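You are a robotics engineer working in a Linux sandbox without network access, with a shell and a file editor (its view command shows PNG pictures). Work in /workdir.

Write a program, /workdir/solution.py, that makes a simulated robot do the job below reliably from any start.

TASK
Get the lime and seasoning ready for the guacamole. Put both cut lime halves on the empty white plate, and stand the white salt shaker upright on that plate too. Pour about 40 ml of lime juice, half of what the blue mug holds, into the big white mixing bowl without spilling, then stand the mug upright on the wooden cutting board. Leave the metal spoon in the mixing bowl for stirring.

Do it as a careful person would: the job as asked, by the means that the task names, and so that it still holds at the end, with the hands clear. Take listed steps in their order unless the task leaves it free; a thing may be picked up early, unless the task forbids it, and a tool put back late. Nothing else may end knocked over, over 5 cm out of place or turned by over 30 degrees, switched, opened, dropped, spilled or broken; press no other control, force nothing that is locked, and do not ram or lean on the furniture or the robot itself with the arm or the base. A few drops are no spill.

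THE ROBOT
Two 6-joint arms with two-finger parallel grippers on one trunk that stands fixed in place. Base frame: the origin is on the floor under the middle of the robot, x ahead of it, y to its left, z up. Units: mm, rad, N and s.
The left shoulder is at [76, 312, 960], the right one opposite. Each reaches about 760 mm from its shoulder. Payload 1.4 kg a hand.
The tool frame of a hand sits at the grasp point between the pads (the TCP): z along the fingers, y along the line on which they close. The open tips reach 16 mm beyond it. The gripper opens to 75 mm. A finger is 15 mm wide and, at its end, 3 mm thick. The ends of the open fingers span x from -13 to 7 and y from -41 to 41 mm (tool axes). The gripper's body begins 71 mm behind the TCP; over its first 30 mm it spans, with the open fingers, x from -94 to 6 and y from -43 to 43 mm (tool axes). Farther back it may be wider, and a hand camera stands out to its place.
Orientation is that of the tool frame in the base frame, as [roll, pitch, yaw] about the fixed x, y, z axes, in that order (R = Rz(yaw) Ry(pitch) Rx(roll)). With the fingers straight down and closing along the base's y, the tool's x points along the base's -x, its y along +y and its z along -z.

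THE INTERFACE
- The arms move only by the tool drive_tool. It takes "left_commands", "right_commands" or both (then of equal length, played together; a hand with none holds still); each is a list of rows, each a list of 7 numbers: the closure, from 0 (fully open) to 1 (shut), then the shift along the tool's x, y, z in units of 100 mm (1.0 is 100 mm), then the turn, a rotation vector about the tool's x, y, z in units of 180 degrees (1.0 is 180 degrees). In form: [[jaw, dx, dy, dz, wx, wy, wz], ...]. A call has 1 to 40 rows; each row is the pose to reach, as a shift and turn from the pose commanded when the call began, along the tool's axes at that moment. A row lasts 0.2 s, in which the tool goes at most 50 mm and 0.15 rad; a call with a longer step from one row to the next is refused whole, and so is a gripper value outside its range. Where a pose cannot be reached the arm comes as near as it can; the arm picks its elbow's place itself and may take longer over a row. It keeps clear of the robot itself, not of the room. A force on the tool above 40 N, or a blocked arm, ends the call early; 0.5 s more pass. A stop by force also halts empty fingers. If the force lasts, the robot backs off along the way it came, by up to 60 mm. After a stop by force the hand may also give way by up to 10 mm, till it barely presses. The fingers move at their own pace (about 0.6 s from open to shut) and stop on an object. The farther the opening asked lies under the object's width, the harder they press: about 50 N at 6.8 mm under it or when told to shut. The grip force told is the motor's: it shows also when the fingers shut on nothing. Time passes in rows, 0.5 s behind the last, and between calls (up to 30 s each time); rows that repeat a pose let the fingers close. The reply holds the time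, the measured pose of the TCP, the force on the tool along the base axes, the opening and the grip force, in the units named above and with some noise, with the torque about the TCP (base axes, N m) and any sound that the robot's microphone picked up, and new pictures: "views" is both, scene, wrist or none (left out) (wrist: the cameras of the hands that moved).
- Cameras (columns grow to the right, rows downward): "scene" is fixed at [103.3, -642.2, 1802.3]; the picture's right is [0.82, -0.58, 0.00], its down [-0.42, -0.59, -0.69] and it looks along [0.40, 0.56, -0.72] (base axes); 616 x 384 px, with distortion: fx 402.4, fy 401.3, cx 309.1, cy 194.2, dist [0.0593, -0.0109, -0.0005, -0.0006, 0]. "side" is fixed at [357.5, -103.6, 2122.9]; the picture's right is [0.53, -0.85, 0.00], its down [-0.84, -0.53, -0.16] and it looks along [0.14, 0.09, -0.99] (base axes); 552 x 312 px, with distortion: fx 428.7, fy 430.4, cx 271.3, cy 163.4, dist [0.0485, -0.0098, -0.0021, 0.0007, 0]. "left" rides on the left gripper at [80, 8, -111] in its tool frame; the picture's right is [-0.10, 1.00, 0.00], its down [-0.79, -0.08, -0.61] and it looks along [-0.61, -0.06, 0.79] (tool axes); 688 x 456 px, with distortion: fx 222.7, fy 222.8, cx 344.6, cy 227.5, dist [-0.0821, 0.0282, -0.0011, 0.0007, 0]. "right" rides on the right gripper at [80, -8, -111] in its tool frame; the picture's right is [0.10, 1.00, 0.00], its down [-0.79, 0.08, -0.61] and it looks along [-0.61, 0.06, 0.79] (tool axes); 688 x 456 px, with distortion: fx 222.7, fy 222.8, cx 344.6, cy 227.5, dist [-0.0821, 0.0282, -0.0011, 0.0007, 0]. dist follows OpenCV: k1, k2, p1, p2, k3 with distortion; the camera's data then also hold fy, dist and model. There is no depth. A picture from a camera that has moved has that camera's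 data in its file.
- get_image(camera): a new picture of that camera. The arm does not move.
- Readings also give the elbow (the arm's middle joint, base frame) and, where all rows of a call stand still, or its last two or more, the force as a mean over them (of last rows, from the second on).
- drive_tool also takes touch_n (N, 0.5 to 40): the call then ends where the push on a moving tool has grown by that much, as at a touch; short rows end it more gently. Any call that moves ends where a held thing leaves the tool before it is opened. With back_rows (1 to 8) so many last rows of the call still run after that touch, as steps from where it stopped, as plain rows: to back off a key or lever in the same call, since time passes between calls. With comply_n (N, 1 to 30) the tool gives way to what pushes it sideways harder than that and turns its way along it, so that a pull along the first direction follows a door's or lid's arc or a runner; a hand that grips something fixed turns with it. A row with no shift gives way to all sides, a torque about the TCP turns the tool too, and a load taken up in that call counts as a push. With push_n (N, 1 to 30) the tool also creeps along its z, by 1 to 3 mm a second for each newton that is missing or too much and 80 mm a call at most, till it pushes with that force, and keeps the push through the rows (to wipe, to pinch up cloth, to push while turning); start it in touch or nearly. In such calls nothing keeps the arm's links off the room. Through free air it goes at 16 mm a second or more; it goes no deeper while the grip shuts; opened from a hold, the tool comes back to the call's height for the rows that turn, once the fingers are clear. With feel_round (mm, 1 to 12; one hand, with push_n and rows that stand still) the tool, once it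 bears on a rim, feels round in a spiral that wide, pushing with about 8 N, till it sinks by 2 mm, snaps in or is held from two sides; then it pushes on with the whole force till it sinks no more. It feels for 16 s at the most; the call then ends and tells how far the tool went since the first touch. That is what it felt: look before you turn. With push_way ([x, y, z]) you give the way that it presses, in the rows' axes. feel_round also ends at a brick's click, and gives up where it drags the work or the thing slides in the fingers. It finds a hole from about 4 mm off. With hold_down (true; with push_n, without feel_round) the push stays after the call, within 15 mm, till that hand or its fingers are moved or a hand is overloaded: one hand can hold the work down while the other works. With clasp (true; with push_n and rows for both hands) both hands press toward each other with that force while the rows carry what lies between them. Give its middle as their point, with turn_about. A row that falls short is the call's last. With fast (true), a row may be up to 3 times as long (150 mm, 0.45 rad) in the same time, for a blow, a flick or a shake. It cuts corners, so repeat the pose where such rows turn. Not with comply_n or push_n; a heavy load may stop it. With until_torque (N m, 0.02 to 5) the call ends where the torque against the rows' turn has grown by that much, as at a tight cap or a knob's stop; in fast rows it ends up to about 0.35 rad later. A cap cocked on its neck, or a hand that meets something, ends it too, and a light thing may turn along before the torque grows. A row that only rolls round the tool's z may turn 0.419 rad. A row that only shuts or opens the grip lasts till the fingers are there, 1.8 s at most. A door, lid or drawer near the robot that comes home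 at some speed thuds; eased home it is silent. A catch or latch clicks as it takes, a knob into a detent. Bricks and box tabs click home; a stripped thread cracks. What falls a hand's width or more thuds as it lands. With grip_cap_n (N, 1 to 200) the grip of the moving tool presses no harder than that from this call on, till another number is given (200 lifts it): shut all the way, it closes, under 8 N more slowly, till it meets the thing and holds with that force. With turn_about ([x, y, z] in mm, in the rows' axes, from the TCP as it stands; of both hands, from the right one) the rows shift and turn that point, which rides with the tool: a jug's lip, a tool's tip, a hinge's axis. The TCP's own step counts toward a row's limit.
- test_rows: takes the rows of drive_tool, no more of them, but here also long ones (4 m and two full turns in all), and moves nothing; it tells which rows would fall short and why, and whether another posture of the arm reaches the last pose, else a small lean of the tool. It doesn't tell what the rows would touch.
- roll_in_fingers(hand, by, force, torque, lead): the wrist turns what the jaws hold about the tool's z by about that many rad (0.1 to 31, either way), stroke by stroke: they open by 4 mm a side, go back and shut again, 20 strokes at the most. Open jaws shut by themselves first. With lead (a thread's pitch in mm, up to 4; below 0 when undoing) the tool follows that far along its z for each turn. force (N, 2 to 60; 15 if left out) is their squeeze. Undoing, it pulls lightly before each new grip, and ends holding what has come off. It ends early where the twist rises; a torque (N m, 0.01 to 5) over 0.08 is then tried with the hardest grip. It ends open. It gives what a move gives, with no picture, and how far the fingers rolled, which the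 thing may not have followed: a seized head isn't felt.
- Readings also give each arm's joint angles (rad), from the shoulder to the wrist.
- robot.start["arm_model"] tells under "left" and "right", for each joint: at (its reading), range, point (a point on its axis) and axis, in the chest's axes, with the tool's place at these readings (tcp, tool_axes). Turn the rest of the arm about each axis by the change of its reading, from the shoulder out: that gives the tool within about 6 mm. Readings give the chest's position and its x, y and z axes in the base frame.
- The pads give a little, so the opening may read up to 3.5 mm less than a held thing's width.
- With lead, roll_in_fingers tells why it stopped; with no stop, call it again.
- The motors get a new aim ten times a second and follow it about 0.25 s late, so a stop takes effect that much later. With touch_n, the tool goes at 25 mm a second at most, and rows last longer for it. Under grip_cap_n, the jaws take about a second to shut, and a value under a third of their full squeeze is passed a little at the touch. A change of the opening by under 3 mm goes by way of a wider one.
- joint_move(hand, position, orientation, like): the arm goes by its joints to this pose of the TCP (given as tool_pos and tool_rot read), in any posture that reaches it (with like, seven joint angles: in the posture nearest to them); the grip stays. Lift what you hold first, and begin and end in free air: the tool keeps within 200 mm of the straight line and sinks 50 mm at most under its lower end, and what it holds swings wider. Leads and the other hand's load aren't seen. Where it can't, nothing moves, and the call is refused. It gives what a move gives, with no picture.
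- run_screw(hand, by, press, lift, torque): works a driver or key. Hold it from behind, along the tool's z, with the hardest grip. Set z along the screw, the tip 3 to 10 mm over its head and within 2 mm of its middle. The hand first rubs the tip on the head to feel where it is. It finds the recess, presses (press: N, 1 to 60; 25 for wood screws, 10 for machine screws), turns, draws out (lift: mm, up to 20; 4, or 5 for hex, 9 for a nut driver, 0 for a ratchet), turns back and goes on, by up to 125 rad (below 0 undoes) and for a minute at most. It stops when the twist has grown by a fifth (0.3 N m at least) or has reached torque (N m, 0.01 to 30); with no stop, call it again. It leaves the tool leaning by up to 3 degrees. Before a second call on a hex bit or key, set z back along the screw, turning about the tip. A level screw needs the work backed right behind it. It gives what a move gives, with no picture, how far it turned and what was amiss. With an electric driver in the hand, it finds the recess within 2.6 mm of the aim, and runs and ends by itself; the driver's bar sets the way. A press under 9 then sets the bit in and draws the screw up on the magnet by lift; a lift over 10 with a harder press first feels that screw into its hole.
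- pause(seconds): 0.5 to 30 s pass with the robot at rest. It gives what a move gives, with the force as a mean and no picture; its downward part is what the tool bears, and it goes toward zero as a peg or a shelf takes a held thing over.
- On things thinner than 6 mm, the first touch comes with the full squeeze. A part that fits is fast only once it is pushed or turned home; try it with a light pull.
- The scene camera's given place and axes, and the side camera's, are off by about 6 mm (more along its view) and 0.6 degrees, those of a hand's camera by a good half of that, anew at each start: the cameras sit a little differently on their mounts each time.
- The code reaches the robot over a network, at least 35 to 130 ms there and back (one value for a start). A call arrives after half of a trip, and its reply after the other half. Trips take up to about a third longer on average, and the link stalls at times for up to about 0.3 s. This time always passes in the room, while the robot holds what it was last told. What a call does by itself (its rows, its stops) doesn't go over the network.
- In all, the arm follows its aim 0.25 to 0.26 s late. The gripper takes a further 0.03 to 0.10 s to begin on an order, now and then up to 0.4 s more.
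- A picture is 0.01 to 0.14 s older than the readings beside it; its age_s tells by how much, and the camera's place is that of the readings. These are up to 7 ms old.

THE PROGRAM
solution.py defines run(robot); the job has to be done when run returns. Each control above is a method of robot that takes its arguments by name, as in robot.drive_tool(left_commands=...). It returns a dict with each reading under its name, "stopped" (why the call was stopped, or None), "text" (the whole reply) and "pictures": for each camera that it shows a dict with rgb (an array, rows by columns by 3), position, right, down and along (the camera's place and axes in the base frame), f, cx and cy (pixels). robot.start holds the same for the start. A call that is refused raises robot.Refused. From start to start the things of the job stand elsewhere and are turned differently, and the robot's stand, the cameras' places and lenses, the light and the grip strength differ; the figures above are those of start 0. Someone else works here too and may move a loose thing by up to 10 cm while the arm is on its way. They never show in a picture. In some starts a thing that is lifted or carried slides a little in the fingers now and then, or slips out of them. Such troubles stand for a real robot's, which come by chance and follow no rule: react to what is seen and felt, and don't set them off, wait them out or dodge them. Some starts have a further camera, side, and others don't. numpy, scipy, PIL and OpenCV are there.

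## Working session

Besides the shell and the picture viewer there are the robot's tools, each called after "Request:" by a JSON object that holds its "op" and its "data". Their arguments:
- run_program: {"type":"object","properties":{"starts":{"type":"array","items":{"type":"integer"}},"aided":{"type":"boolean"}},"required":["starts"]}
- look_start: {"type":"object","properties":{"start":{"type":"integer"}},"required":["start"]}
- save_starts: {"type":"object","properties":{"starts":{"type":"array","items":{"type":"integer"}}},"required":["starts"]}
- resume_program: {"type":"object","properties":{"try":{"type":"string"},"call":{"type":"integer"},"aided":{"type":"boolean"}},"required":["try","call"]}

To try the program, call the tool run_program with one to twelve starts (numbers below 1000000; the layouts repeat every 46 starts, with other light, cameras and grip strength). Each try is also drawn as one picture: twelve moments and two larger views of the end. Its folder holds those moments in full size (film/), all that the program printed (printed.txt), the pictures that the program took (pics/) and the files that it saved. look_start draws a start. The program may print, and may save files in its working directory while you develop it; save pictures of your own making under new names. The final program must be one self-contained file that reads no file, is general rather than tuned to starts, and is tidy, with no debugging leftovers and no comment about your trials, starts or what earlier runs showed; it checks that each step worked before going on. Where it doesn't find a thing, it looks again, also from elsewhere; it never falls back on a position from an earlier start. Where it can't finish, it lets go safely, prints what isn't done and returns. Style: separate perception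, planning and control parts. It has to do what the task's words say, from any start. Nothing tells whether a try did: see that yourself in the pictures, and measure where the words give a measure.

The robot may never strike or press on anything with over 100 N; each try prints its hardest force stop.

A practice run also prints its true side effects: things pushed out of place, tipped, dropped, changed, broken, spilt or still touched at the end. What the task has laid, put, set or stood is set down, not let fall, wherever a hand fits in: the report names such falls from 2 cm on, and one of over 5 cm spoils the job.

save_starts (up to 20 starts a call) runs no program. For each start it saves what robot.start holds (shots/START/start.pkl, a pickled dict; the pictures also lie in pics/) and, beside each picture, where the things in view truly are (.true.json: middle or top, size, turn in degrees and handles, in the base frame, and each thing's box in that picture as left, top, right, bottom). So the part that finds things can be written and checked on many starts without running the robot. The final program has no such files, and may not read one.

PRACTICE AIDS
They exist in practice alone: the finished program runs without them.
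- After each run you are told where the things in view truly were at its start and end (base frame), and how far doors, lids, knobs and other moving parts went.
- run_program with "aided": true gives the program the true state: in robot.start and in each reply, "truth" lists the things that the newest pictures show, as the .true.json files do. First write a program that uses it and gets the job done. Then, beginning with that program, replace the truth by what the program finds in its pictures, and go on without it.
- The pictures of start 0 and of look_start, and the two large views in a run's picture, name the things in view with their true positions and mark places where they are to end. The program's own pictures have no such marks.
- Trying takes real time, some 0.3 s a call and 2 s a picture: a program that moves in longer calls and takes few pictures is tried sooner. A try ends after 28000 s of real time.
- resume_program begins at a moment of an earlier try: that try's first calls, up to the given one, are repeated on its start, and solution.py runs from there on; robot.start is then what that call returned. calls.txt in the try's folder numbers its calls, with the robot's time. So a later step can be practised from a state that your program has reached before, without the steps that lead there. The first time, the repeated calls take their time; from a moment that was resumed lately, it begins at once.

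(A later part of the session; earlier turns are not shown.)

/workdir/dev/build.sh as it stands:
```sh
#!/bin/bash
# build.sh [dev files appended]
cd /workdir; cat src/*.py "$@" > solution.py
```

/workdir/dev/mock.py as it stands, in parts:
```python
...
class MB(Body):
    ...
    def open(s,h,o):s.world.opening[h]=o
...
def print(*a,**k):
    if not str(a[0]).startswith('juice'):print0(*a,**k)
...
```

```bash
cd /workdir; export OMP_NUM_THREADS=1 OPENBLAS_NUM_THREADS=1; dev/build.sh; cp -r src dev/src_050; python -c "import solution"; rm -f log.txt joints.pkl; awk 'length>120' solution.py; python -m pyflakes solution.py 2>&1 | head -5; grep -nE "print\(|open\(|pickle|truth|TODO|debug" solution.py | cut -c1-140; python - <<'E'
import ast,re
s=open('solution.py').read(); t=ast.parse(s)
names=[n.name for n in ast.walk(t) if isinstance(n,(ast.FunctionDef,ast.ClassDef))]
for n in t.body:
    if isinstance(n,ast.Assign):
        names+=[x.id for tg in n.targets for x in ast.walk(tg) if isinstance(x,ast.Name)]
    if isinstance(n,(ast.Import,ast.ImportFrom)): names+=[(a.asname or a.name) for a in n.names]
print('unused:',[n for n in set(names) if len(re.findall(r'\b'+n+r'\b',s))<2])
E
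python dev/mock.py "[4,12]" | cut -c1-400
```

```text
python3.13: No module named pyflakes
1752:    def open(self, hand, opening):
1890:        self.body.open(hand, GRIPS[kind_of(name)].opening)
1992:        self.body.open(hand, opening)
2158:            print("Trouble:", trouble)
2184:    print("Not done: " + "; ".join(undone) if undone else "All is done.")
unused: ['__getitem__']
4 10s fir* 0.6 l p46 h0 > l p46 h0 | fir 0.6 r p46 h0 > r p46 h-11 | sec* 1.8 l p53 h-1 > l p53 h0 | sec 1.4 r p50 h0 > r p50 h-8 | sal* 1.4 l p76 h8 > l p76 h-1 | sal 0.5 r p50 h1 > r p50 h3 | mug* 0.8 l p40 h43 > l p40 h-25 | mug 0.7 l p50 h52 POUR sw-22 slack31 cam-1 > l p50 h-1 | spo 0.7 l p44 h-26 > l p58 h113 s50 roll100
12 4s fir 0.5 r p41 h1 > r p41 h-8 | sec 1.3 r p46 h3 > r p46 h28 | sal 0.8 r p71 h3 > r p71 h25 | mug 0.8 l p50 h-46 POUR sw-21 slack14 cam-29 > l p50 h-1 | spo 0.7 l p44 h17 > l p58 h113 s50 roll100
```

Request:
{"op": "run_program", "data": {"starts": [418,425,334,335,336,337,338,339,340,341,342,343]}}

```text
start 418: the program ran to its end; ended at 462 s after 301 calls; force stops 0; side effects: none; picture: runs/050_start418/film.png
truly, at the start (base frame, mm): lime half middle [668.0, 66.0, 948.0], turned -180.0 degrees; side plate top [647.0, -195.0, 921.0], turned -91.0 degrees; lime half middle [604.0, 72.0, 948.0], turned -140.0 degrees; salt shaker middle [771.0, 16.0, 980.0], turned 96.0 degrees; mug middle [565.0, 265.0, 982.0], turned -69.0 degrees; mixing bowl middle [760.0, 240.0, 983.0], turned 180.0 degrees; cutting board top [674.0, 210.0, 935.0], turned 180.0 degrees; spoon middle [633.0, 431.0, 944.0], turned -11.0 degrees; dishwasher power button middle [462.0, 320.0, 825.0], slid to -0.0 (shut 0.0, open 2.0); dishwasher start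 button middle [462.0, 260.0, 825.0], slid to -0.0 (shut 0.0, open 2.0); side plate middle [647.0, -195.0, 925.0], turned -91.0 degrees; cutting board middle [674.0, 210.0, 925.0], turned -179.0 degrees
truly, at the end (base frame, mm): lime half middle [668.0, -220.0, 935.0], turned 142.0 degrees; side plate top [647.0, -195.0, 921.0], turned -91.0 degrees; lime half middle [611.0, -195.0, 935.0], turned -177.0 degrees; salt shaker middle [661.0, -169.0, 967.0], turned 52.0 degrees; mug middle [559.0, 12.0, 982.0], turned 170.0 degrees; mixing bowl middle [760.0, 240.0, 983.0], turned 180.0 degrees; cutting board top [674.0, 210.0, 935.0], turned -180.0 degrees; spoon middle [687.0, 221.0, 1008.0], turned 21.0 degrees; dishwasher power button middle [462.0, 320.0, 825.0], slid to -0.0 (shut 0.0, open 2.0); dishwasher start button middle [462.0, 260.0, 825.0], slid to -0.0 (shut 0.0, open 2.0)
truly, parts that move: dishwasher power button slides from 0 (shut) to 2 (open) mm: -0 at the start, -0 to -0 on the way, -0 at the end; dishwasher start button slides from 0 (shut) to 2 (open) mm: -0 at the start, -0 to -0 on the way, -0 at the end; kettle switch turns from 0 (shut) to 14 (open) degrees: 0 at the start, 0 to 0 on the way, 0 at the end; kettle lid turns from 0 (shut) to 82 (open) degrees: -0 at the start, -0 to -0 on the way, -0 at the end; tea box lid turns from 0 (shut) to 100 (open) degrees: -0 at the start, -0 to -0 on the way, -0 at the end; cutlery drawer slides from 0 (shut) to 360 (open) mm: 0 at the start, 0 to 0 on the way, 0 at the end
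All is done.

start 425: the program ran to its end; ended at 467 s after 292 calls; force stops 0; side effects: none; picture: runs/050_start425/film.png
truly, at the start (base frame, mm): lime half middle [668.0, -134.0, 948.0], turned -180.0 degrees; side plate top [687.0, -404.0, 921.0], turned 166.0 degrees; lime half middle [604.0, -128.0, 948.0], turned -140.0 degrees; salt shaker middle [803.0, -161.0, 980.0], turned 6.0 degrees; mug middle [526.0, 36.0, 982.0], turned -71.0 degrees; mixing bowl middle [760.0, 40.0, 983.0], turned 180.0 degrees; cutting board top [674.0, 10.0, 935.0], turned 180.0 degrees; spoon middle [696.0, 240.0, 944.0], turned -177.0 degrees; dishwasher power button middle [462.0, 120.0, 825.0], slid to -0.0 (shut 0.0, open 2.0); red onion middle [480.0, 650.0, 948.0], turned 180.0 degrees; dishwasher start button middle [462.0, 60.0, 825.0], slid to -0.0 (shut 0.0, open 2.0); cutlery drawer middle [567.0, 615.0, 752.0], slid to 0.0 (shut 0.0, open 360.0); side plate middle [687.0, -404.0, 925.0], turned 166.0 degrees; dishwasher door middle [493.0, -128.0, 524.0], turned to -0.0 degrees (shut 0.0, open 88.0); fork middle [715.0, 405.0, 926.0], turned -3.0 degrees
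truly, at the end (base frame, mm): lime half middle [696.0, -362.0, 935.0], turned 165.0 degrees; side plate top [687.0, -404.0, 921.0], turned 166.0 degrees; lime half middle [649.0, -404.0, 935.0], turned -155.0 degrees; salt shaker middle [709.0, -427.0, 967.0], turned 5.0 degrees; mug middle [562.0, -120.0, 982.0], turned 156.0 degrees; mixing bowl middle [760.0, 40.0, 983.0], turned 180.0 degrees; cutting board top [674.0, 10.0, 935.0], turned -180.0 degrees; spoon middle [706.0, -4.0, 1004.0], turned 60.0 degrees; red onion middle [480.0, 650.0, 948.0], turned 180.0 degrees
truly, parts that move: dishwasher power button slides from 0 (shut) to 2 (open) mm: -0 at the start, -0 to -0 on the way, -0 at the end; dishwasher start button slides from 0 (shut) to 2 (open) mm: -0 at the start, -0 to -0 on the way, -0 at the end; cutlery drawer slides from 0 (shut) to 360 (open) mm: 0 at the start, 0 to 0 on the way, 0 at the end; dishwasher door turns from 0 (shut) to 88 (open) degrees: -0 at the start, -0 to -0 on the way, -0 at the end; kettle switch turns from 0 (shut) to 14 (open) degrees: 0 at the start, 0 to 0 on the way, 0 at the end; kettle lid turns from 0 (shut) to 82 (open) degrees: -0 at the start, -0 to -0 on the way, -0 at the end; tea box lid turns from 0 (shut) to 100 (open) degrees: -0 at the start, -0 to -0 on the way, -0 at the end
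All is done.

start 334: the program ran to its end; ended at 298 s after 187 calls; force stops 0; side effects: none; picture: runs/050_start334/film.png
truly, at the start (base frame, mm): lime half middle [618.0, -184.0, 948.0], turned -180.0 degrees; side plate top [610.0, -444.0, 921.0], turned 67.0 degrees; lime half middle [554.0, -178.0, 948.0], turned -140.0 degrees; salt shaker middle [769.0, -241.0, 980.0], turned -177.0 degrees; mug middle [492.0, 14.0, 982.0], turned 103.0 degrees; mixing bowl middle [710.0, -10.0, 983.0], turned 180.0 degrees; cutting board top [624.0, -40.0, 935.0], turned 180.0 degrees; spoon middle [658.0, 185.0, 944.0], turned 5.0 degrees; red onion middle [430.0, 600.0, 948.0], turned 180.0 degrees; dishwasher start button middle [412.0, 10.0, 825.0], slid to -0.0 (shut 0.0, open 2.0); side plate middle [610.0, -444.0, 925.0], turned 67.0 degrees; cilantro bunch middle [429.0, 747.0, 953.0], turned 180.0 degrees; dishwasher power button middle [412.0, 70.0, 825.0], slid to -0.0 (shut 0.0, open 2.0); dishwasher door middle [443.0, -178.0, 524.0], turned to -0.0 degrees (shut 0.0, open 88.0); cutlery drawer middle [517.0, 565.0, 752.0], slid to 0.0 (shut 0.0, open 360.0); cutting board middle [624.0, -40.0, 925.0], turned -179.0 degrees
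truly, at the end (base frame, mm): lime half middle [640.0, -434.0, 935.0], turned 151.0 degrees; side plate top [610.0, -444.0, 921.0], turned 67.0 degrees; lime half middle [578.0, -432.0, 935.0], turned -177.0 degrees; salt shaker middle [609.0, -472.0, 967.0], turned 158.0 degrees; mug middle [484.0, -138.0, 982.0], turned 136.0 degrees; mixing bowl middle [710.0, -10.0, 983.0], turned 180.0 degrees; cutting board top [624.0, -40.0, 935.0], turned -180.0 degrees; spoon middle [636.0, -2.0, 1008.0], turned -5.0 degrees; red onion middle [430.0, 600.0, 948.0], turned 180.0 degrees; side plate middle [610.0, -444.0, 925.0], turned 67.0 degrees
truly, parts that move: dishwasher start button slides from 0 (shut) to 2 (open) mm: -0 at the start, -0 to -0 on the way, -0 at the end; dishwasher power button slides from 0 (shut) to 2 (open) mm: -0 at the start, -0 to -0 on the way, -0 at the end; dishwasher door turns from 0 (shut) to 88 (open) degrees: -0 at the start, -0 to -0 on the way, -0 at the end; cutlery drawer slides from 0 (shut) to 360 (open) mm: 0 at the start, 0 to 0 on the way, 0 at the end; kettle switch turns from 0 (shut) to 14 (open) degrees: 0 at the start, 0 to 0 on the way, 0 at the end; kettle lid turns from 0 (shut) to 82 (open) degrees: -0 at the start, -0 to -0 on the way, -0 at the end; tea box lid turns from 0 (shut) to 100 (open) degrees: -0 at the start, -0 to -0 on the way, -0 at the end
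Trouble: the right arm was stopped: stopped in row 9 (right hand): the held thing left the tool; the commanded pose is now the measured one
All is done.

start 335: the program ran to its end; ended at 328 s after 213 calls; force stops 0; side effects: none; picture: runs/050_start335/film.png
truly, at the start (base frame, mm): lime half middle [618.0, -184.0, 948.0], turned -180.0 degrees; side plate top [670.0, -415.0, 921.0], turned -180.0 degrees; lime half middle [554.0, -178.0, 948.0], turned -140.0 degrees; salt shaker middle [728.0, -250.0, 980.0], turned -174.0 degrees; mug middle [536.0, 21.0, 982.0], turned 102.0 degrees; mixing bowl middle [710.0, -10.0, 983.0], turned 180.0 degrees; cutting board top [624.0, -40.0, 935.0], turned 180.0 degrees; spoon middle [607.0, 168.0, 944.0], turned -170.0 degrees; red onion middle [430.0, 600.0, 948.0], turned 180.0 degrees; dishwasher start button middle [412.0, 10.0, 825.0], slid to -0.0 (shut 0.0, open 2.0); cilantro bunch middle [429.0, 747.0, 953.0], turned 180.0 degrees; side plate middle [670.0, -415.0, 925.0], turned -180.0 degrees; dishwasher power button middle [412.0, 70.0, 825.0], slid to -0.0 (shut 0.0, open 2.0); dishwasher door middle [443.0, -178.0, 524.0], turned to -0.0 degrees (shut 0.0, open 88.0); cutlery drawer middle [517.0, 565.0, 752.0], slid to 0.0 (shut 0.0, open 360.0); cutting board middle [624.0, -40.0, 925.0], turned -179.0 degrees
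truly, at the end (base frame, mm): lime half middle [667.0, -449.0, 935.0], turned 143.0 degrees; side plate top [670.0, -415.0, 921.0], turned -180.0 degrees; lime half middle [638.0, -401.0, 935.0], turned -177.0 degrees; salt shaker middle [696.0, -404.0, 967.0], turned 148.0 degrees; mug middle [514.0, -166.0, 982.0], turned 135.0 degrees; mixing bowl middle [710.0, -10.0, 983.0], turned -180.0 degrees; cutting board top [624.0, -40.0, 935.0], turned -180.0 degrees; spoon middle [653.0, -63.0, 1008.0], turned 47.0 degrees; red onion middle [430.0, 600.0, 948.0], turned 180.0 degrees
truly, parts that move: dishwasher start button slides from 0 (shut) to 2 (open) mm: -0 at the start, -0 to -0 on the way, -0 at the end; dishwasher power button slides from 0 (shut) to 2 (open) mm: -0 at the start, -0 to -0 on the way, -0 at the end; dishwasher door turns from 0 (shut) to 88 (open) degrees: -0 at the start, -0 to -0 on the way, -0 at the end; cutlery drawer slides from 0 (shut) to 360 (open) mm: 0 at the start, 0 to 0 on the way, 0 at the end; kettle switch turns from 0 (shut) to 14 (open) degrees: 0 at the start, 0 to 0 on the way, 0 at the end; kettle lid turns from 0 (shut) to 82 (open) degrees: -0 at the start, -0 to -0 on the way, -0 at the end; tea box lid turns from 0 (shut) to 100 (open) degrees: -0 at the start, -0 to -0 on the way, -0 at the end
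Trouble: the left arm was stopped: stopped in row 3 (left hand): the held thing left the tool; the commanded pose is now the measured one
All is done.

start 336: the program ran to its end; ended at 395 s after 254 calls; force stops 0; side effects: none; picture: runs/050_start336/film.png
truly, at the start (base frame, mm): lime half middle [618.0, -184.0, 948.0], turned -180.0 degrees; side plate top [576.0, -464.0, 921.0], turned -170.0 degrees; lime half middle [554.0, -178.0, 948.0], turned -140.0 degrees; salt shaker middle [640.0, -274.0, 980.0], turned -79.0 degrees; mug middle [521.0, -3.0, 982.0], turned 81.0 degrees; mixing bowl middle [710.0, -10.0, 983.0], turned 180.0 degrees; cutting board top [624.0, -40.0, 935.0], turned 180.0 degrees; spoon middle [661.0, 194.0, 944.0], turned -173.0 degrees; red onion middle [430.0, 600.0, 948.0], turned 180.0 degrees; side plate middle [576.0, -464.0, 925.0], turned -170.0 degrees; dishwasher start button middle [412.0, 10.0, 825.0], slid to -0.0 (shut 0.0, open 2.0); cilantro bunch middle [429.0, 747.0, 953.0], turned 180.0 degrees; dishwasher power button middle [412.0, 70.0, 825.0], slid to -0.0 (shut 0.0, open 2.0); dishwasher door middle [443.0, -178.0, 524.0], turned to -0.0 degrees (shut 0.0, open 88.0); cutlery drawer middle [517.0, 565.0, 752.0], slid to 0.0 (shut 0.0, open 360.0); cutting board middle [624.0, -40.0, 925.0], turned -179.0 degrees
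truly, at the end (base frame, mm): lime half middle [605.0, -452.0, 935.0], turned -165.0 degrees; side plate top [576.0, -464.0, 921.0], turned -170.0 degrees; lime half middle [545.0, -452.0, 935.0], turned -177.0 degrees; salt shaker middle [577.0, -494.0, 967.0], turned -79.0 degrees; mug middle [486.0, -138.0, 982.0], turned 135.0 degrees; mixing bowl middle [710.0, -10.0, 983.0], turned -180.0 degrees; cutting board top [624.0, -40.0, 935.0], turned 180.0 degrees; spoon middle [652.0, -61.0, 1008.0], turned 46.0 degrees; red onion middle [430.0, 600.0, 948.0], turned 180.0 degrees; side plate middle [576.0, -464.0, 925.0], turned -170.0 degrees
truly, parts that move: dishwasher start button slides from 0 (shut) to 2 (open) mm: -0 at the start, -0 to -0 on the way, -0 at the end; dishwasher power button slides from 0 (shut) to 2 (open) mm: -0 at the start, -0 to -0 on the way, -0 at the end; dishwasher door turns from 0 (shut) to 88 (open) degrees: -0 at the start, -0 to -0 on the way, -0 at the end; cutlery drawer slides from 0 (shut) to 360 (open) mm: 0 at the start, 0 to 0 on the way, 0 at the end; kettle switch turns from 0 (shut) to 14 (open) degrees: 0 at the start, 0 to 0 on the way, 0 at the end; tea box lid turns from 0 (shut) to 100 (open) degrees: -0 at the start, -0 to -0 on the way, -0 at the end; kettle lid turns from 0 (shut) to 82 (open) degrees: -0 at the start, -0 to -0 on the way, -0 at the end
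All is done.

start 337: the program ran to its end; ended at 327 s after 219 calls; force stops 0; side effects: none; picture: runs/050_start337/film.png
truly, at the start (base frame, mm): lime half middle [568.0, 66.0, 948.0], turned -180.0 degrees; side plate top [577.0, -173.0, 921.0], turned -91.0 degrees; lime half middle [504.0, 72.0, 948.0], turned -140.0 degrees; salt shaker middle [674.0, 96.0, 980.0], turned -177.0 degrees; mug middle [454.0, 272.0, 982.0], turned -94.0 degrees; mixing bowl middle [660.0, 240.0, 983.0], turned 180.0 degrees; cutting board top [574.0, 210.0, 935.0], turned 180.0 degrees; spoon middle [471.0, 451.0, 944.0], turned 180.0 degrees; dishwasher power button middle [362.0, 320.0, 825.0], slid to -0.0 (shut 0.0, open 2.0); side plate middle [577.0, -173.0, 925.0], turned -91.0 degrees; dishwasher start button middle [362.0, 260.0, 825.0], slid to -0.0 (shut 0.0, open 2.0); cutting board middle [574.0, 210.0, 925.0], turned -179.0 degrees; red onion middle [380.0, 850.0, 948.0], turned 180.0 degrees; fork middle [615.0, 605.0, 926.0], turned -3.0 degrees
truly, at the end (base frame, mm): lime half middle [606.0, -187.0, 935.0], turned 157.0 degrees; side plate top [577.0, -173.0, 921.0], turned -91.0 degrees; lime half middle [544.0, -185.0, 935.0], turned -148.0 degrees; salt shaker middle [574.0, -144.0, 967.0], turned 140.0 degrees; mug middle [460.0, 19.0, 982.0], turned 152.0 degrees; mixing bowl middle [660.0, 240.0, 983.0], turned 180.0 degrees; cutting board top [574.0, 210.0, 935.0], turned -180.0 degrees; spoon middle [721.0, 200.0, 1007.0], turned 149.0 degrees; dishwasher power button middle [362.0, 320.0, 825.0], slid to -0.0 (shut 0.0, open 2.0); dishwasher start button middle [362.0, 260.0, 825.0], slid to -0.0 (shut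 0.0, open 2.0); cutting board middle [574.0, 211.0, 925.0], turned -179.0 degrees; side plate middle [577.0, -173.0, 925.0], turned -91.0 degrees
truly, parts that move: dishwasher power button slides from 0 (shut) to 2 (open) mm: -0 at the start, -0 to -0 on the way, -0 at the end; dishwasher start button slides from 0 (shut) to 2 (open) mm: -0 at the start, -0 to -0 on the way, -0 at the end; kettle switch turns from 0 (shut) to 14 (open) degrees: 0 at the start, 0 to 0 on the way, 0 at the end; kettle lid turns from 0 (shut) to 82 (open) degrees: -0 at the start, -0 to -0 on the way, -0 at the end; tea box lid turns from 0 (shut) to 100 (open) degrees: -0 at the start, -0 to -0 on the way, -0 at the end
All is done.

start 338: the program ran to its end; ended at 421 s after 262 calls; force stops 0; side effects: none; picture: runs/050_start338/film.png
truly, at the start (base frame, mm): lime half middle [618.0, -184.0, 948.0], turned -180.0 degrees; side plate top [639.0, -463.0, 921.0], turned 99.0 degrees; lime half middle [554.0, -178.0, 948.0], turned -140.0 degrees; salt shaker middle [714.0, -267.0, 980.0], turned -11.0 degrees; mug middle [484.0, 3.0, 982.0], turned -110.0 degrees; mixing bowl middle [710.0, -10.0, 983.0], turned 180.0 degrees; cutting board top [624.0, -40.0, 935.0], turned 180.0 degrees; spoon middle [630.0, 160.0, 944.0], turned 0.0 degrees; red onion middle [430.0, 600.0, 948.0], turned 180.0 degrees; dishwasher start button middle [412.0, 10.0, 825.0], slid to -0.0 (shut 0.0, open 2.0); side plate middle [639.0, -463.0, 925.0], turned 99.0 degrees; cilantro bunch middle [429.0, 747.0, 953.0], turned 180.0 degrees; dishwasher power button middle [412.0, 70.0, 825.0], slid to -0.0 (shut 0.0, open 2.0); dishwasher door middle [443.0,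 -178.0, 524.0], turned to -0.0 degrees (shut 0.0, open 88.0); cutlery drawer middle [517.0, 565.0, 752.0], slid to 0.0 (shut 0.0, open 360.0); cutting board middle [624.0, -40.0, 925.0], turned -179.0 degrees
truly, at the end (base frame, mm): lime half middle [668.0, -448.0, 935.0], turned 158.0 degrees; side plate top [639.0, -463.0, 921.0], turned 99.0 degrees; lime half middle [605.0, -450.0, 935.0], turned -177.0 degrees; salt shaker middle [636.0, -489.0, 967.0], turned -19.0 degrees; mug middle [512.0, -242.0, 982.0], turned -166.0 degrees; mixing bowl middle [710.0, -10.0, 983.0], turned -180.0 degrees; cutting board top [624.0, -40.0, 935.0], turned -180.0 degrees; spoon middle [654.0, 45.0, 1009.0], turned -49.0 degrees; red onion middle [430.0, 600.0, 948.0], turned 180.0 degrees; side plate middle [639.0, -463.0, 925.0], turned 99.0 degrees
truly, parts that move: dishwasher start button slides from 0 (shut) to 2 (open) mm: -0 at the start, -0 to -0 on the way, -0 at the end; dishwasher power button slides from 0 (shut) to 2 (open) mm: -0 at the start, -0 to -0 on the way, -0 at the end; dishwasher door turns from 0 (shut) to 88 (open) degrees: -0 at the start, -0 to -0 on the way, -0 at the end; cutlery drawer slides from 0 (shut) to 360 (open) mm: 0 at the start, 0 to 0 on the way, 0 at the end; kettle switch turns from 0 (shut) to 14 (open) degrees: 0 at the start, 0 to 0 on the way, 0 at the end; tea box lid turns from 0 (shut) to 100 (open) degrees: -0 at the start, -0 to -0 on the way, -0 at the end; kettle lid turns from 0 (shut) to 82 (open) degrees: -0 at the start, -0 to -0 on the way, -0 at the end
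Trouble: the right arm was stopped: stopped in row 14 (right hand): the arm was blocked; the commanded pose is now the measured one
Trouble: the right arm was stopped: stopped in row 37 (right hand): the arm was blocked; the commanded pose is now the measured one
All is done.

start 339: the program ran to its end; ended at 306 s after 201 calls; force stops 0; side effects: none; picture: runs/050_start339/film.png
truly, at the start (base frame, mm): lime half middle [618.0, -184.0, 948.0], turned -180.0 degrees; side plate top [610.0, -422.0, 921.0], turned -90.0 degrees; lime half middle [554.0, -178.0, 948.0], turned -140.0 degrees; salt shaker middle [693.0, -184.0, 980.0], turned 4.0 degrees; mug middle [527.0, -22.0, 982.0], turned -98.0 degrees; mixing bowl middle [710.0, -10.0, 983.0], turned 180.0 degrees; cutting board top [624.0, -40.0, 935.0], turned 180.0 degrees; spoon middle [660.0, 176.0, 944.0], turned -174.0 degrees; red onion middle [430.0, 600.0, 948.0], turned 180.0 degrees; side plate middle [610.0, -422.0, 925.0], turned -90.0 degrees; dishwasher start button middle [412.0, 10.0, 825.0], slid to -0.0 (shut 0.0, open 2.0); cilantro bunch middle [429.0, 747.0, 953.0], turned 180.0 degrees; dishwasher power button middle [412.0, 70.0, 825.0], slid to -0.0 (shut 0.0, open 2.0); dishwasher door middle [443.0, -178.0, 524.0], turned to -0.0 degrees (shut 0.0, open 88.0); cutlery drawer middle [517.0, 565.0, 752.0], slid to 0.0 (shut 0.0, open 360.0); cutting board middle [624.0, -40.0, 925.0], turned -179.0 degrees
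truly, at the end (base frame, mm): lime half middle [640.0, -412.0, 935.0], turned -173.0 degrees; side plate top [610.0, -422.0, 921.0], turned -90.0 degrees; lime half middle [575.0, -411.0, 935.0], turned -178.0 degrees; salt shaker middle [609.0, -450.0, 967.0], turned -18.0 degrees; mug middle [511.0, -240.0, 982.0], turned -173.0 degrees; mixing bowl middle [710.0, -10.0, 983.0], turned -180.0 degrees; cutting board top [624.0, -40.0, 935.0], turned -180.0 degrees; spoon middle [654.0, -59.0, 1007.0], turned 51.0 degrees; red onion middle [430.0, 600.0, 948.0], turned 180.0 degrees; side plate middle [610.0, -422.0, 925.0], turned -90.0 degrees
truly, parts that move: dishwasher start button slides from 0 (shut) to 2 (open) mm: -0 at the start, -0 to -0 on the way, -0 at the end; dishwasher power button slides from 0 (shut) to 2 (open) mm: -0 at the start, -0 to -0 on the way, -0 at the end; dishwasher door turns from 0 (shut) to 88 (open) degrees: -0 at the start, -0 to -0 on the way, -0 at the end; cutlery drawer slides from 0 (shut) to 360 (open) mm: 0 at the start, 0 to 0 on the way, 0 at the end; kettle switch turns from 0 (shut) to 14 (open) degrees: 0 at the start, 0 to 0 on the way, 0 at the end; kettle lid turns from 0 (shut) to 82 (open) degrees: -0 at the start, -0 to -0 on the way, -0 at the end
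All is done.

start 340: the program ran to its end; ended at 349 s after 232 calls; force stops 0; side effects: none; picture: runs/050_start340/film.png
truly, at the start (base frame, mm): lime half middle [568.0, 166.0, 948.0], turned -180.0 degrees; side plate top [620.0, -65.0, 921.0], turned -180.0 degrees; lime half middle [504.0, 172.0, 948.0], turned -140.0 degrees; salt shaker middle [635.0, 130.0, 980.0], turned -95.0 degrees; mug middle [439.0, 294.0, 982.0], turned 68.0 degrees; mixing bowl middle [660.0, 340.0, 983.0], turned 180.0 degrees; cutting board top [574.0, 310.0, 935.0], turned 180.0 degrees; spoon middle [503.0, 475.0, 944.0], turned -88.0 degrees; dishwasher power button middle [362.0, 420.0, 825.0], slid to -0.0 (shut 0.0, open 2.0); dishwasher start button middle [362.0, 360.0, 825.0], slid to -0.0 (shut 0.0, open 2.0); cutting board middle [574.0, 310.0, 925.0], turned -179.0 degrees; side plate middle [620.0, -65.0, 925.0], turned -180.0 degrees; food tub middle [672.0, -455.0, 835.0], turned -170.0 degrees; red plate middle [670.0, -455.0, 771.0], turned -180.0 degrees; dish towel middle [352.0, -551.0, 555.0]
truly, at the end (base frame, mm): lime half middle [629.0, -98.0, 935.0], turned 120.0 degrees; side plate top [620.0, -65.0, 921.0], turned 180.0 degrees; lime half middle [586.0, -53.0, 935.0], turned -171.0 degrees; salt shaker middle [640.0, -46.0, 967.0], turned -104.0 degrees; mug middle [461.0, 119.0, 982.0], turned 156.0 degrees; mixing bowl middle [660.0, 340.0, 983.0], turned -180.0 degrees; cutting board top [574.0, 310.0, 935.0], turned -180.0 degrees; spoon middle [718.0, 294.0, 1007.0], turned 128.0 degrees; dishwasher start button middle [362.0, 360.0, 825.0], slid to -0.0 (shut 0.0, open 2.0); dishwasher power button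 middle [362.0, 420.0, 825.0], slid to -0.0 (shut 0.0, open 2.0); cutting board middle [574.0, 311.0, 925.0], turned -179.0 degrees
truly, parts that move: dishwasher power button slides from 0 (shut) to 2 (open) mm: -0 at the start, -0 to -0 on the way, -0 at the end; dishwasher start button slides from 0 (shut) to 2 (open) mm: -0 at the start, -0 to -0 on the way, -0 at the end; kettle switch turns from 0 (shut) to 14 (open) degrees: 0 at the start, 0 to 0 on the way, 0 at the end; kettle lid turns from 0 (shut) to 82 (open) degrees: -0 at the start, -0 to -0 on the way, -0 at the end; tea box lid turns from 0 (shut) to 100 (open) degrees: -0 at the start, -0 to -0 on the way, -0 at the end
All is done.

start 341: the program ran to its end; ended at 443 s after 282 calls; force stops 0; side effects: none; picture: runs/050_start341/film.png
truly, at the start (base frame, mm): lime half middle [618.0, -184.0, 948.0], turned -180.0 degrees; side plate top [602.0, -428.0, 921.0], turned -2.0 degrees; lime half middle [554.0, -178.0, 948.0], turned -140.0 degrees; salt shaker middle [670.0, -257.0, 980.0], turned -171.0 degrees; mug middle [541.0, 24.0, 982.0], turned -83.0 degrees; mixing bowl middle [710.0, -10.0, 983.0], turned 180.0 degrees; cutting board top [624.0, -40.0, 935.0], turned 180.0 degrees; spoon middle [583.0, 154.0, 944.0], turned -168.0 degrees; red onion middle [430.0, 600.0, 948.0], turned 180.0 degrees; side plate middle [602.0, -428.0, 925.0], turned -2.0 degrees; dishwasher start button middle [412.0, 10.0, 825.0], slid to -0.0 (shut 0.0, open 2.0); cilantro bunch middle [429.0, 747.0, 953.0], turned 180.0 degrees; dishwasher power button middle [412.0, 70.0, 825.0], slid to -0.0 (shut 0.0, open 2.0); dishwasher door middle [443.0, -178.0, 524.0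], turned to -0.0 degrees (shut 0.0, open 88.0); cutting board middle [624.0, -40.0, 925.0], turned -179.0 degrees; cutlery drawer middle [517.0, 565.0, 752.0], slid to 0.0 (shut 0.0, open 360.0)
truly, at the end (base frame, mm): lime half middle [630.0, -416.0, 935.0], turned -177.0 degrees; side plate top [602.0, -428.0, 921.0], turned -2.0 degrees; lime half middle [570.0, -415.0, 935.0], turned -177.0 degrees; salt shaker middle [602.0, -458.0, 967.0], turned 175.0 degrees; mug middle [514.0, -241.0, 982.0], turned -165.0 degrees; mixing bowl middle [710.0, -10.0, 983.0], turned 180.0 degrees; cutting board top [624.0, -40.0, 935.0], turned -180.0 degrees; spoon middle [653.0, -61.0, 1008.0], turned 45.0 degrees; red onion middle [430.0, 600.0, 948.0], turned 180.0 degrees; side plate middle [602.0, -428.0, 925.0], turned -2.0 degrees
truly, parts that move: dishwasher start button slides from 0 (shut) to 2 (open) mm: -0 at the start, -0 to -0 on the way, -0 at the end; dishwasher power button slides from 0 (shut) to 2 (open) mm: -0 at the start, -0 to -0 on the way, -0 at the end; dishwasher door turns from 0 (shut) to 88 (open) degrees: -0 at the start, -0 to -0 on the way, -0 at the end; cutlery drawer slides from 0 (shut) to 360 (open) mm: 0 at the start, 0 to 0 on the way, 0 at the end; kettle switch turns from 0 (shut) to 14 (open) degrees: 0 at the start, 0 to 0 on the way, 0 at the end; tea box lid turns from 0 (shut) to 100 (open) degrees: -0 at the start, -0 to -0 on the way, -0 at the end; kettle lid turns from 0 (shut) to 82 (open) degrees: -0 at the start, -0 to -0 on the way, -0 at the end
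Trouble: the right arm was stopped: stopped in row 8 (right hand): the held thing left the tool; the commanded pose is now the measured one
Trouble: the mug has swung in the fingers
All is done.

start 342: the program ran to its end; ended at 366 s after 232 calls; force stops 0; side effects: none; picture: runs/050_start342/film.png
truly, at the start (base frame, mm): lime half middle [668.0, -234.0, 948.0], turned -180.0 degrees; side plate top [661.0, -490.0, 921.0], turned 1.0 degrees; lime half middle [604.0, -228.0, 948.0], turned -140.0 degrees; salt shaker middle [752.0, -228.0, 980.0], turned -5.0 degrees; mug middle [567.0, -54.0, 982.0], turned 117.0 degrees; mixing bowl middle [760.0, -60.0, 983.0], turned 180.0 degrees; cutting board top [674.0, -90.0, 935.0], turned 180.0 degrees; spoon middle [660.0, 115.0, 944.0], turned -168.0 degrees; red onion middle [480.0, 550.0, 948.0], turned 180.0 degrees; dishwasher start button middle [462.0, -40.0, 825.0], slid to -0.0 (shut 0.0, open 2.0); cutlery drawer middle [567.0, 515.0, 752.0], slid to 0.0 (shut 0.0, open 360.0); dishwasher power button middle [462.0, 20.0, 825.0], slid to -0.0 (shut 0.0, open 2.0); cilantro bunch middle [479.0, 697.0, 953.0], turned 180.0 degrees; side plate middle [661.0, -490.0, 925.0], turned 1.0 degrees; dishwasher door middle [493.0, -228.0, 524.0], turned to -0.0 degrees (shut 0.0, open 88.0); cutting board middle [674.0, -90.0, 925.0], turned -179.0 degrees
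truly, at the end (base frame, mm): lime half middle [668.0, -518.0, 935.0], turned 150.0 degrees; side plate top [661.0, -490.0, 921.0], turned 1.0 degrees; lime half middle [629.0, -477.0, 935.0], turned -170.0 degrees; salt shaker middle [681.0, -470.0, 967.0], turned -42.0 degrees; mug middle [558.0, -288.0, 982.0], turned -170.0 degrees; mixing bowl middle [760.0, -60.0, 983.0], turned 180.0 degrees; cutting board top [674.0, -90.0, 935.0], turned 180.0 degrees; spoon middle [695.0, -104.0, 1010.0], turned 37.0 degrees; red onion middle [480.0, 550.0, 948.0], turned 180.0 degrees; cilantro bunch middle [479.0, 697.0, 953.0], turned 180.0 degrees
truly, parts that move: dishwasher start button slides from 0 (shut) to 2 (open) mm: -0 at the start, -0 to -0 on the way, -0 at the end; cutlery drawer slides from 0 (shut) to 360 (open) mm: 0 at the start, 0 to 0 on the way, 0 at the end; dishwasher power button slides from 0 (shut) to 2 (open) mm: -0 at the start, -0 to -0 on the way, -0 at the end; dishwasher door turns from 0 (shut) to 88 (open) degrees: -0 at the start, -0 to -0 on the way, -0 at the end; kettle switch turns from 0 (shut) to 14 (open) degrees: 0 at the start, 0 to 0 on the way, 0 at the end; tea box lid turns from 0 (shut) to 100 (open) degrees: -0 at the start, -0 to -0 on the way, -0 at the end; kettle lid turns from 0 (shut) to 82 (open) degrees: -0 at the start, -0 to -0 on the way, -0 at the end
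All is done.

start 343: the program ran to its end; ended at 311 s after 195 calls; force stops 0; side effects: none; picture: runs/050_start343/film.png
truly, at the start (base frame, mm): lime half middle [618.0, -184.0, 948.0], turned -180.0 degrees; side plate top [664.0, -440.0, 921.0], turned -85.0 degrees; lime half middle [554.0, -178.0, 948.0], turned -140.0 degrees; salt shaker middle [771.0, -158.0, 980.0], turned -82.0 degrees; mug middle [482.0, -5.0, 982.0], turned -100.0 degrees; mixing bowl middle [710.0, -10.0, 983.0], turned 180.0 degrees; cutting board top [624.0, -40.0, 935.0], turned 180.0 degrees; spoon middle [544.0, 186.0, 944.0], turned 1.0 degrees; red onion middle [430.0, 600.0, 948.0], turned 180.0 degrees; dishwasher start button middle [412.0, 10.0, 825.0], slid to -0.0 (shut 0.0, open 2.0); cilantro bunch middle [429.0, 747.0, 953.0], turned 180.0 degrees; side plate middle [664.0, -440.0, 925.0], turned -85.0 degrees; dishwasher power button middle [412.0, 70.0, 825.0], slid to -0.0 (shut 0.0, open 2.0); dishwasher door middle [443.0, -178.0, 524.0], turned to -0.0 degrees (shut 0.0, open 88.0); cutlery drawer middle [517.0, 565.0, 752.0], slid to 0.0 (shut 0.0, open 360.0); cutting board middle [624.0, -40.0, 925.0], turned -179.0 degrees
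truly, at the end (base frame, mm): lime half middle [675.0, -469.0, 935.0], turned 143.0 degrees; side plate top [664.0, -440.0, 921.0], turned -85.0 degrees; lime half middle [631.0, -428.0, 935.0], turned -177.0 degrees; salt shaker middle [685.0, -420.0, 967.0], turned -127.0 degrees; mug middle [514.0, -248.0, 982.0], turned -151.0 degrees; mixing bowl middle [710.0, -10.0, 983.0], turned 180.0 degrees; cutting board top [624.0, -40.0, 935.0], turned 180.0 degrees; spoon middle [633.0, -3.0, 1009.0], turned -1.0 degrees; red onion middle [430.0, 600.0, 948.0], turned 180.0 degrees
truly, parts that move: dishwasher start button slides from 0 (shut) to 2 (open) mm: -0 at the start, -0 to -0 on the way, -0 at the end; dishwasher power button slides from 0 (shut) to 2 (open) mm: -0 at the start, -0 to -0 on the way, -0 at the end; dishwasher door turns from 0 (shut) to 88 (open) degrees: -0 at the start, -0 to -0 on the way, -0 at the end; cutlery drawer slides from 0 (shut) to 360 (open) mm: 0 at the start, 0 to 0 on the way, 0 at the end; kettle switch turns from 0 (shut) to 14 (open) degrees: 0 at the start, 0 to 0 on the way, 0 at the end; kettle lid turns from 0 (shut) to 82 (open) degrees: -0 at the start, -0 to -0 on the way, -0 at the end; tea box lid turns from 0 (shut) to 100 (open) degrees: -0 at the start, -0 to -0 on the way, -0 at the end
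Trouble: the right arm was stopped: stopped in row 24 (right hand): the arm was blocked; the commanded pose is now the measured one
All is done.
```

```bash
cd /workdir; ls runs/050_start338 runs/050_start338/film; ls runs/050_start338/pics | grep png | tr '\n' ' ' | sed 's/.png//g'; echo; cat runs/050_start338/pics/$(ls runs/050_start338/pics | grep json | sed -n 30p) | cut -c1-700; echo; grep -n -iE "stop|block|pause" runs/050_start338/calls.txt runs/050_start343/calls.txt | cut -c1-200
```

```text
runs/050_start338:
calls.txt
film
film.png
pics
printed.txt
solution.py

runs/050_start338/film:
00_0s.png
01_31s.png
02_65s.png
03_98s.png
04_141s.png
05_176s.png
06_229s.png
07_282s.png
08_310s.png
09_341s.png
10_393s.png
11_421s.png
000_left 000_right 000_scene 000_side 005_scene 006_side 007_left 008_right 012_right 013_scene 015_right 020_right 023_right 024_scene 026_right 032_right 037_right 038_scene 042_right 049_right 052_right 053_scene 058_right 066_right 075_right 076_scene 078_right 083_right 088_right 089_scene 091_right 098_right 105_right 106_scene 109_right 115_right 116_right 117_scene 123_right 124_scene 127_right 128_scene 129_side 132_right 133_scene 134_side 141_scene 142_side 146_right 148_scene 150_right 157_right 160_right 161_scene 163_right 168_right 169_right 170_scene 173_right 174_scene 177_right 178_scene 179_side 185_scene 186_side 189_right 190_scene 195_right 202_right 206_right 207_scene 209_right 215_right 216_right 218_scene 221_right 222_scene 224_right 225_scene 226_side 229_right 230_scene 231_side 236_right 237_scene 238_side 242_right 243_scene 245_right 250_right 253_left 257_left 258_scene 261_left 270_left 275_left 276_scene 279_left 288_right 290_scene 291_side 292_left 293_right 
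{"position": [72.2, 648.5, 1745.4], "right": [-0.8176, -0.5758, 0.0], "down": [-0.4165, 0.5914, -0.6905], "along": [0.3976, -0.5646, -0.7233], "f": 325.7, "cx": 309.1, "cy": 194.2, "fy": 324.8, "dist": [0.0593, -0.0109, -0.0005, -0.0006, 0], "model": "radial", "age_s": 0.091}

runs/050_start338/calls.txt:205:205 326.3 s pause
runs/050_start343/calls.txt:143:143 222.6 s pause
```

View /workdir/runs/050_start338/film.png

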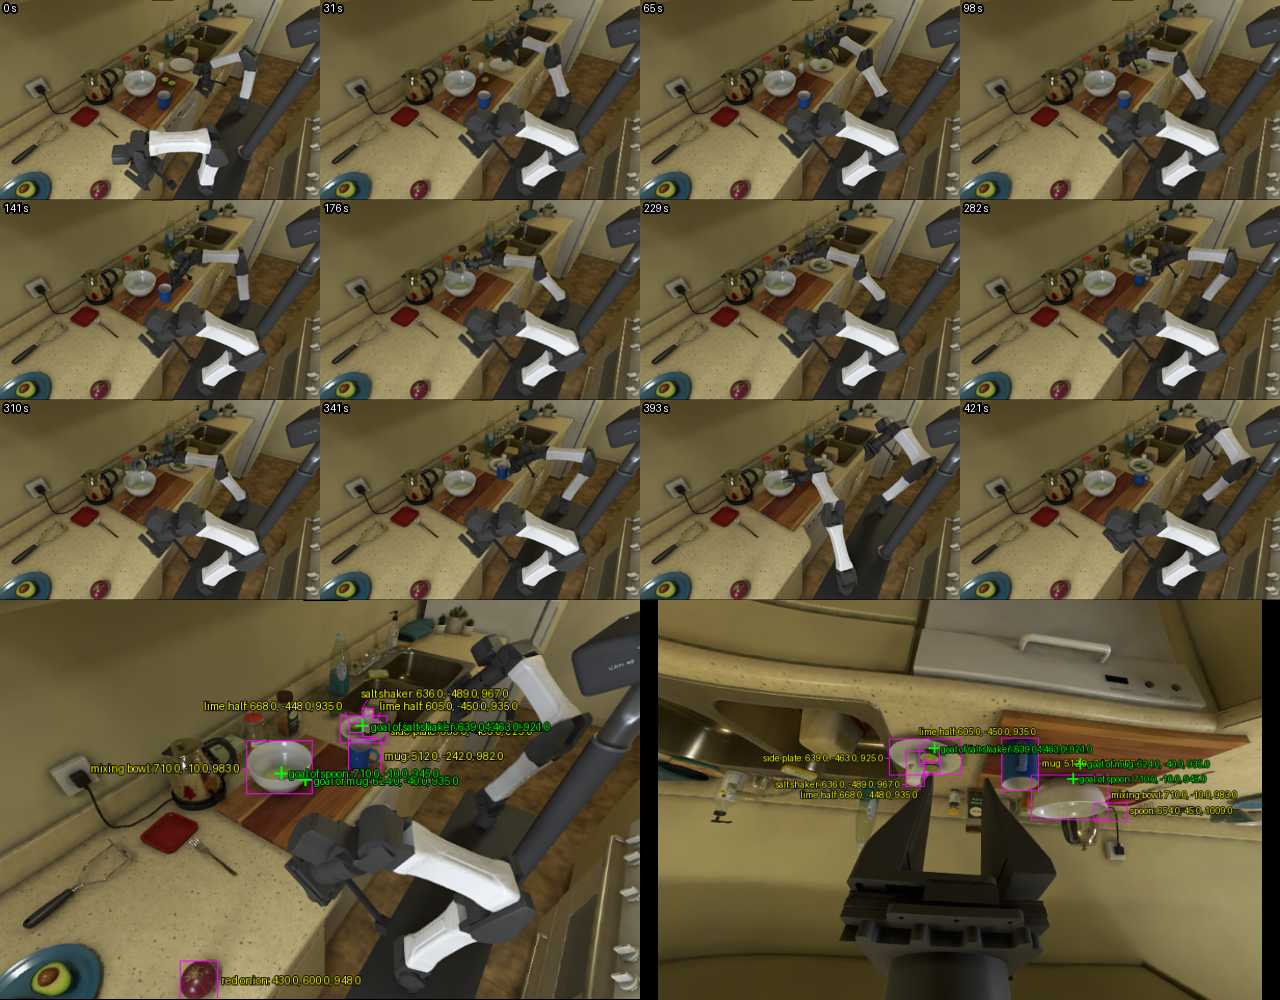

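```bash
cd /workdir; grep -n "def \|^class " src/b_perception.py; sed -n '/def juice/,/def spoon_in_bowl/p' src/b_perception.py | head -60; sed -n '/def look_between_fingers/,/^$/p;/def put_in_hand/,/^$/p;/def hold(/,/^$/p;/def note_arm/,/^$/p;/def unsettle/,/^$/p' src/b_perception.py
```

```text
25:def sample(image, pixels):
33:def grid(middle, half, step):
38:def camera_pose(picture):
45:class View:
48:    def __init__(self, name, picture):
63:    def eye(self):
66:    def project(self, points):
77:    def rays(self, pixels):
83:    def trace(self, points, normals):
88:    def outline(self, solid, pose, gap):
93:    def cover(self, solids, spheres):
113:    def cells(self, pixels):
117:    def shows(self, pixels, distance):
122:    def shows_edge(self, pixels, steps, distance, colour):
128:    def contrast(self, colour, pixels, steps, inward, outward):
135:    def find_edges(self, colour, pixels, ways, windows):
151:class Marks:
161:def motion_of(points, pose, slope):
166:class World:
169:    def __init__(self):
187:    def reset(self, name, spread):
195:    def loosen(self, name, spread):
199:    def note_arm(self, hand, pose, opening):
211:    def put(self, name, pose, spread):
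222:    def put_in_hand(self, name, hand, pose_in_hand):
226:    def unsettle(self, name):
231:    def forget(self, name):
235:    def load_of(self, hand):
238:    def lies(self, name):
242:    def shows_turn(self, name):
247:    def arm(self, hand, state=None):
251:    def tool(self, hand, state=None):
254:    def angles(self, hand):
257:    def spheres(self, hand):
260:    def in_hand(self, name, state=None):
263:    def pose(self, name, state=None):
267:    def place(self, name):
270:    def hold(self, name, tool):
277:    def camera(self, view, state=None):
283:    def slope(self, pose_of, slots, hand):
293:    def on_board(self, places, inset=0.0):
297:    def grounded(self, places, thing):
309:    def prepare(self, view, without=None):
325:    def stands_out(self, view, colour, points):
332:    def thing_marks(self, view, slopes):
351:    def finger_marks(self, view, slopes):
362:    def rough_fit(self, view, marks):
385:    def fine_fit(self, view, marks_of, slopes, prior):
417:    def absorb(self, view):
434:    def absorb_all(self, views):
442:    def vote_on_handle(self, view):
453:    def blueness_of_foot(self, view):
463:    def vote_on_ends(self, view):
470:    def calibrate_mount(self, view):
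478:    def evidence(self, name, solids, poses, views, slack):
504:    def search(self, name, places, views, step, turns, rest=np.eye(4)):
517:    def vacant(self, name, places):
526:    def look_for(self, name, views, near=None, radius=None):
557:    def look_between_fingers(self, name, views):
574:    def spoon_in_bowl(self, view):
591:    def juice(self, view):
606:    def survey(self, views):
    def juice(self, view):
        """The ml in the mug by the level that best fits a picture of its inside, and how well it fits."""
        view.pose, pose = self.camera(view), self.pose("mug")
        mouth = grid((0, 0), (33, 33), 0.7)
        pixels = view.project(carry(pose, mouth[np.linalg.norm(mouth, axis=1) < 33] + MUG_HEIGHT * UP))
        colours, rays = sample(view.rgb, pixels[:, None])[:, 0], view.rays(pixels)
        yellow = (colours[:, 1] - colours[:, 2]) / (colours[:, 1] + 6)
        cubes = np.vstack([grid((0, 0), (36, 36), 1.0) + height * UP for height in np.arange(0.5, MUG_HEIGHT)])
        heights = np.sort(carry(pose, cubes[within_mug(cubes)])[:, 2])
        amounts, fits = np.arange(2, 130, 1), []
        for height in heights[amounts * 1000]:
            wet = within_mug(carry(inverse(pose), view.eye + rays * (height - view.eye[2]) / rays[:, 2:]))
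            fits.append(np.corrcoef(wet, yellow)[0, 1] if 0.03 < wet.mean() < 0.97 else 0.0)
        return np.mean(amounts[np.array(fits) > max(fits) - 0.004]), max(fits)

    def survey(self, views):
        """Find all things that aren't known yet, the big ones first; tell which are still missing."""
        fixed = [view for view in views if view.name not in HANDS]
        for view in fixed:
            for name in ("board", "bowl", "mug"):
                if name not in self.anchors and (name == "board" or "board" in self.anchors):
                    self.look_for(name, [view])
            self.absorb(view)
        if "board" in self.anchors:
            for view in views[len(fixed):]:
                self.absorb(view)
            for name in THINGS:
                if name not in self.anchors:
                    self.look_for(name, views)
            for view in views:
                self.absorb(view)
        return [name for name in THINGS if name not in self.anchors]
    def note_arm(self, hand, pose, opening):
        """New readings; the play of the joints is forgotten with the way gone."""
        if hand in self.read:
            moved = twist_between(self.read[hand], pose)
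            kept = np.exp(-(np.linalg.norm(moved[:3]) + 200 * np.linalg.norm(moved[3:])) / 300)
            slot = self.slots[hand + " play"]
            self.mean[slot] *= kept
            self.cov[slot] *= kept
            self.cov[:, slot] *= kept
            self.loosen(hand + " play", PLAY_SPREAD * np.sqrt(1 - kept**2))
        self.read[hand], self.opening[hand] = pose, opening

    def put_in_hand(self, name, hand, pose_in_hand):
        self.anchors[name], self.holders[name] = pose_in_hand, hand
        self.reset(name, SLIP_SPREAD)

    def unsettle(self, name):
        """Allow for a thing having been nudged, or having slid in the fingers."""
        turn = 2 * DEG if self.shows_turn(name) and name != "board" else 0.0
        self.loosen(name, SLIP_SPREAD if self.holders[name] else [3, 3, 0, 0, 0, turn])

    def hold(self, name, tool):
        """A thing's pose in fingers that shut at this tool pose; they turn one that lies parallel to themselves."""
        hold = inverse(tool) @ self.pose(name)
        axis = hold[:3, 2]
        turn = -unit(np.cross(axis, [0, 1, 0])) * np.arcsin(axis[1]) * self.lies(name)
        return nudged(shift(PAD), np.r_[0, 0, 0, turn]) @ shift(-PAD) @ hold

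    def look_between_fingers(self, name, views):
        """Search a load that may have swung and slid in the fingers; it moves only to a good fit."""
        hand, trial = self.holders[name], copy.deepcopy(self)
        for view in views:
            self.prepare(view, without=name)
        slides = grid((0, 0), (36, 36), 4)[:, [0, 2, 1]]
        moves = (shift(slides)[:, None] @ spin(1, np.arange(-64, 65, 4) * DEG)).reshape(-1, 4, 4)
        holds = moves @ self.in_hand(name)
        merit = self.evidence(name, shape_of(name).solids, self.tool(hand) @ holds, views, 3.0)
        merit += moves[:, 0, 0] / 5 - np.linalg.norm(moves[:, :3, 3], axis=1) / 400
        trial.put_in_hand(name, hand, holds[merit.argmax()])
        for _ in range(3):
            trial.unsettle(name)
            sureness = trial.absorb_all(views)[name]
        if sureness > 2.5 * SURE:
            self.put_in_hand(name, hand, trial.in_hand(name))
```

```bash
cd /workdir; sed -n '112,135p;158,172p;192,212p' runs/050_start338/calls.txt | sed 's/ s drive_tool/d/; s/ s get_image/i/' | tr '\n' ';'; echo; sed -n '88,150p' runs/050_start343/calls.txt | sed 's/ s drive_tool/d/; s/ s get_image/i/' | tr '\n' ';'; echo; grep -c blocked runs/04[1-9]*/log.txt runs/044*/printed.txt | grep -v ':0'
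```

```text
112 166.8i;113 166.9i;114 171.3d;115 174.1d;116 176.3d;117 179.0d;118 182.0d;119 182.1i;120 182.2i;121 184.4d;122 189.6d;123 191.6d;124 191.7i;125 191.8i;126 194.5d;127 194.6i;128 197.2d;129 198.8d;130 200.8d;131 202.6d;132 204.8d;133 204.8i;134 206.4d;135 207.6d;158 251.5d;159 251.6i;160 251.7i;161 254.2d;162 259.4d;163 259.4i;164 259.5i;165 262.3d;166 263.9d;167 265.7d;168 267.5d;169 267.5i;170 270.0d;171 271.8d;172 274.0d;192 305.6d;193 305.6i;194 305.7i;195 309.4d;196 309.5i;197 309.6i;198 309.7i;199 318.2d;200 320.6d;201 320.7i;202 320.8i;203 320.9i;204 324.8d;205 326.3 s pause;206 329.3d;207 331.1d;208 331.2i;209 331.3i;210 331.3i;211 334.2d;212 339.4d;
88 133.2d;89 134.5d;90 135.9d;91 137.1d;92 137.2i;93 139.0d;94 140.2d;95 141.7d;96 147.5d;97 147.6i;98 147.9i;99 148.0i;100 151.2d;101 157.2d;102 157.2i;103 157.4i;104 159.7d;105 164.3d;106 166.1d;107 166.2i;108 166.3i;109 169.2d;110 169.3i;111 171.9d;112 173.7d;113 175.7d;114 176.9d;115 179.2d;116 179.2i;117 181.0d;118 182.2d;119 182.3i;120 182.4i;121 185.0d;122 185.1i;123 187.0d;124 188.4d;125 194.8d;126 197.2d;127 197.3i;128 197.7i;129 197.8i;130 203.1d;131 205.1d;132 205.2i;133 205.4i;134 209.3d;135 209.4i;136 209.6i;137 209.7i;138 217.4d;139 217.5i;140 217.6i;141 217.7i;142 221.0d;143 222.6 s pause;144 225.6d;145 227.7d;146 227.8i;147 228.0i;148 228.1i;149 231.7d;150 236.7d;
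runs/041_start297/log.txt:2
runs/044_start318/printed.txt:1
```

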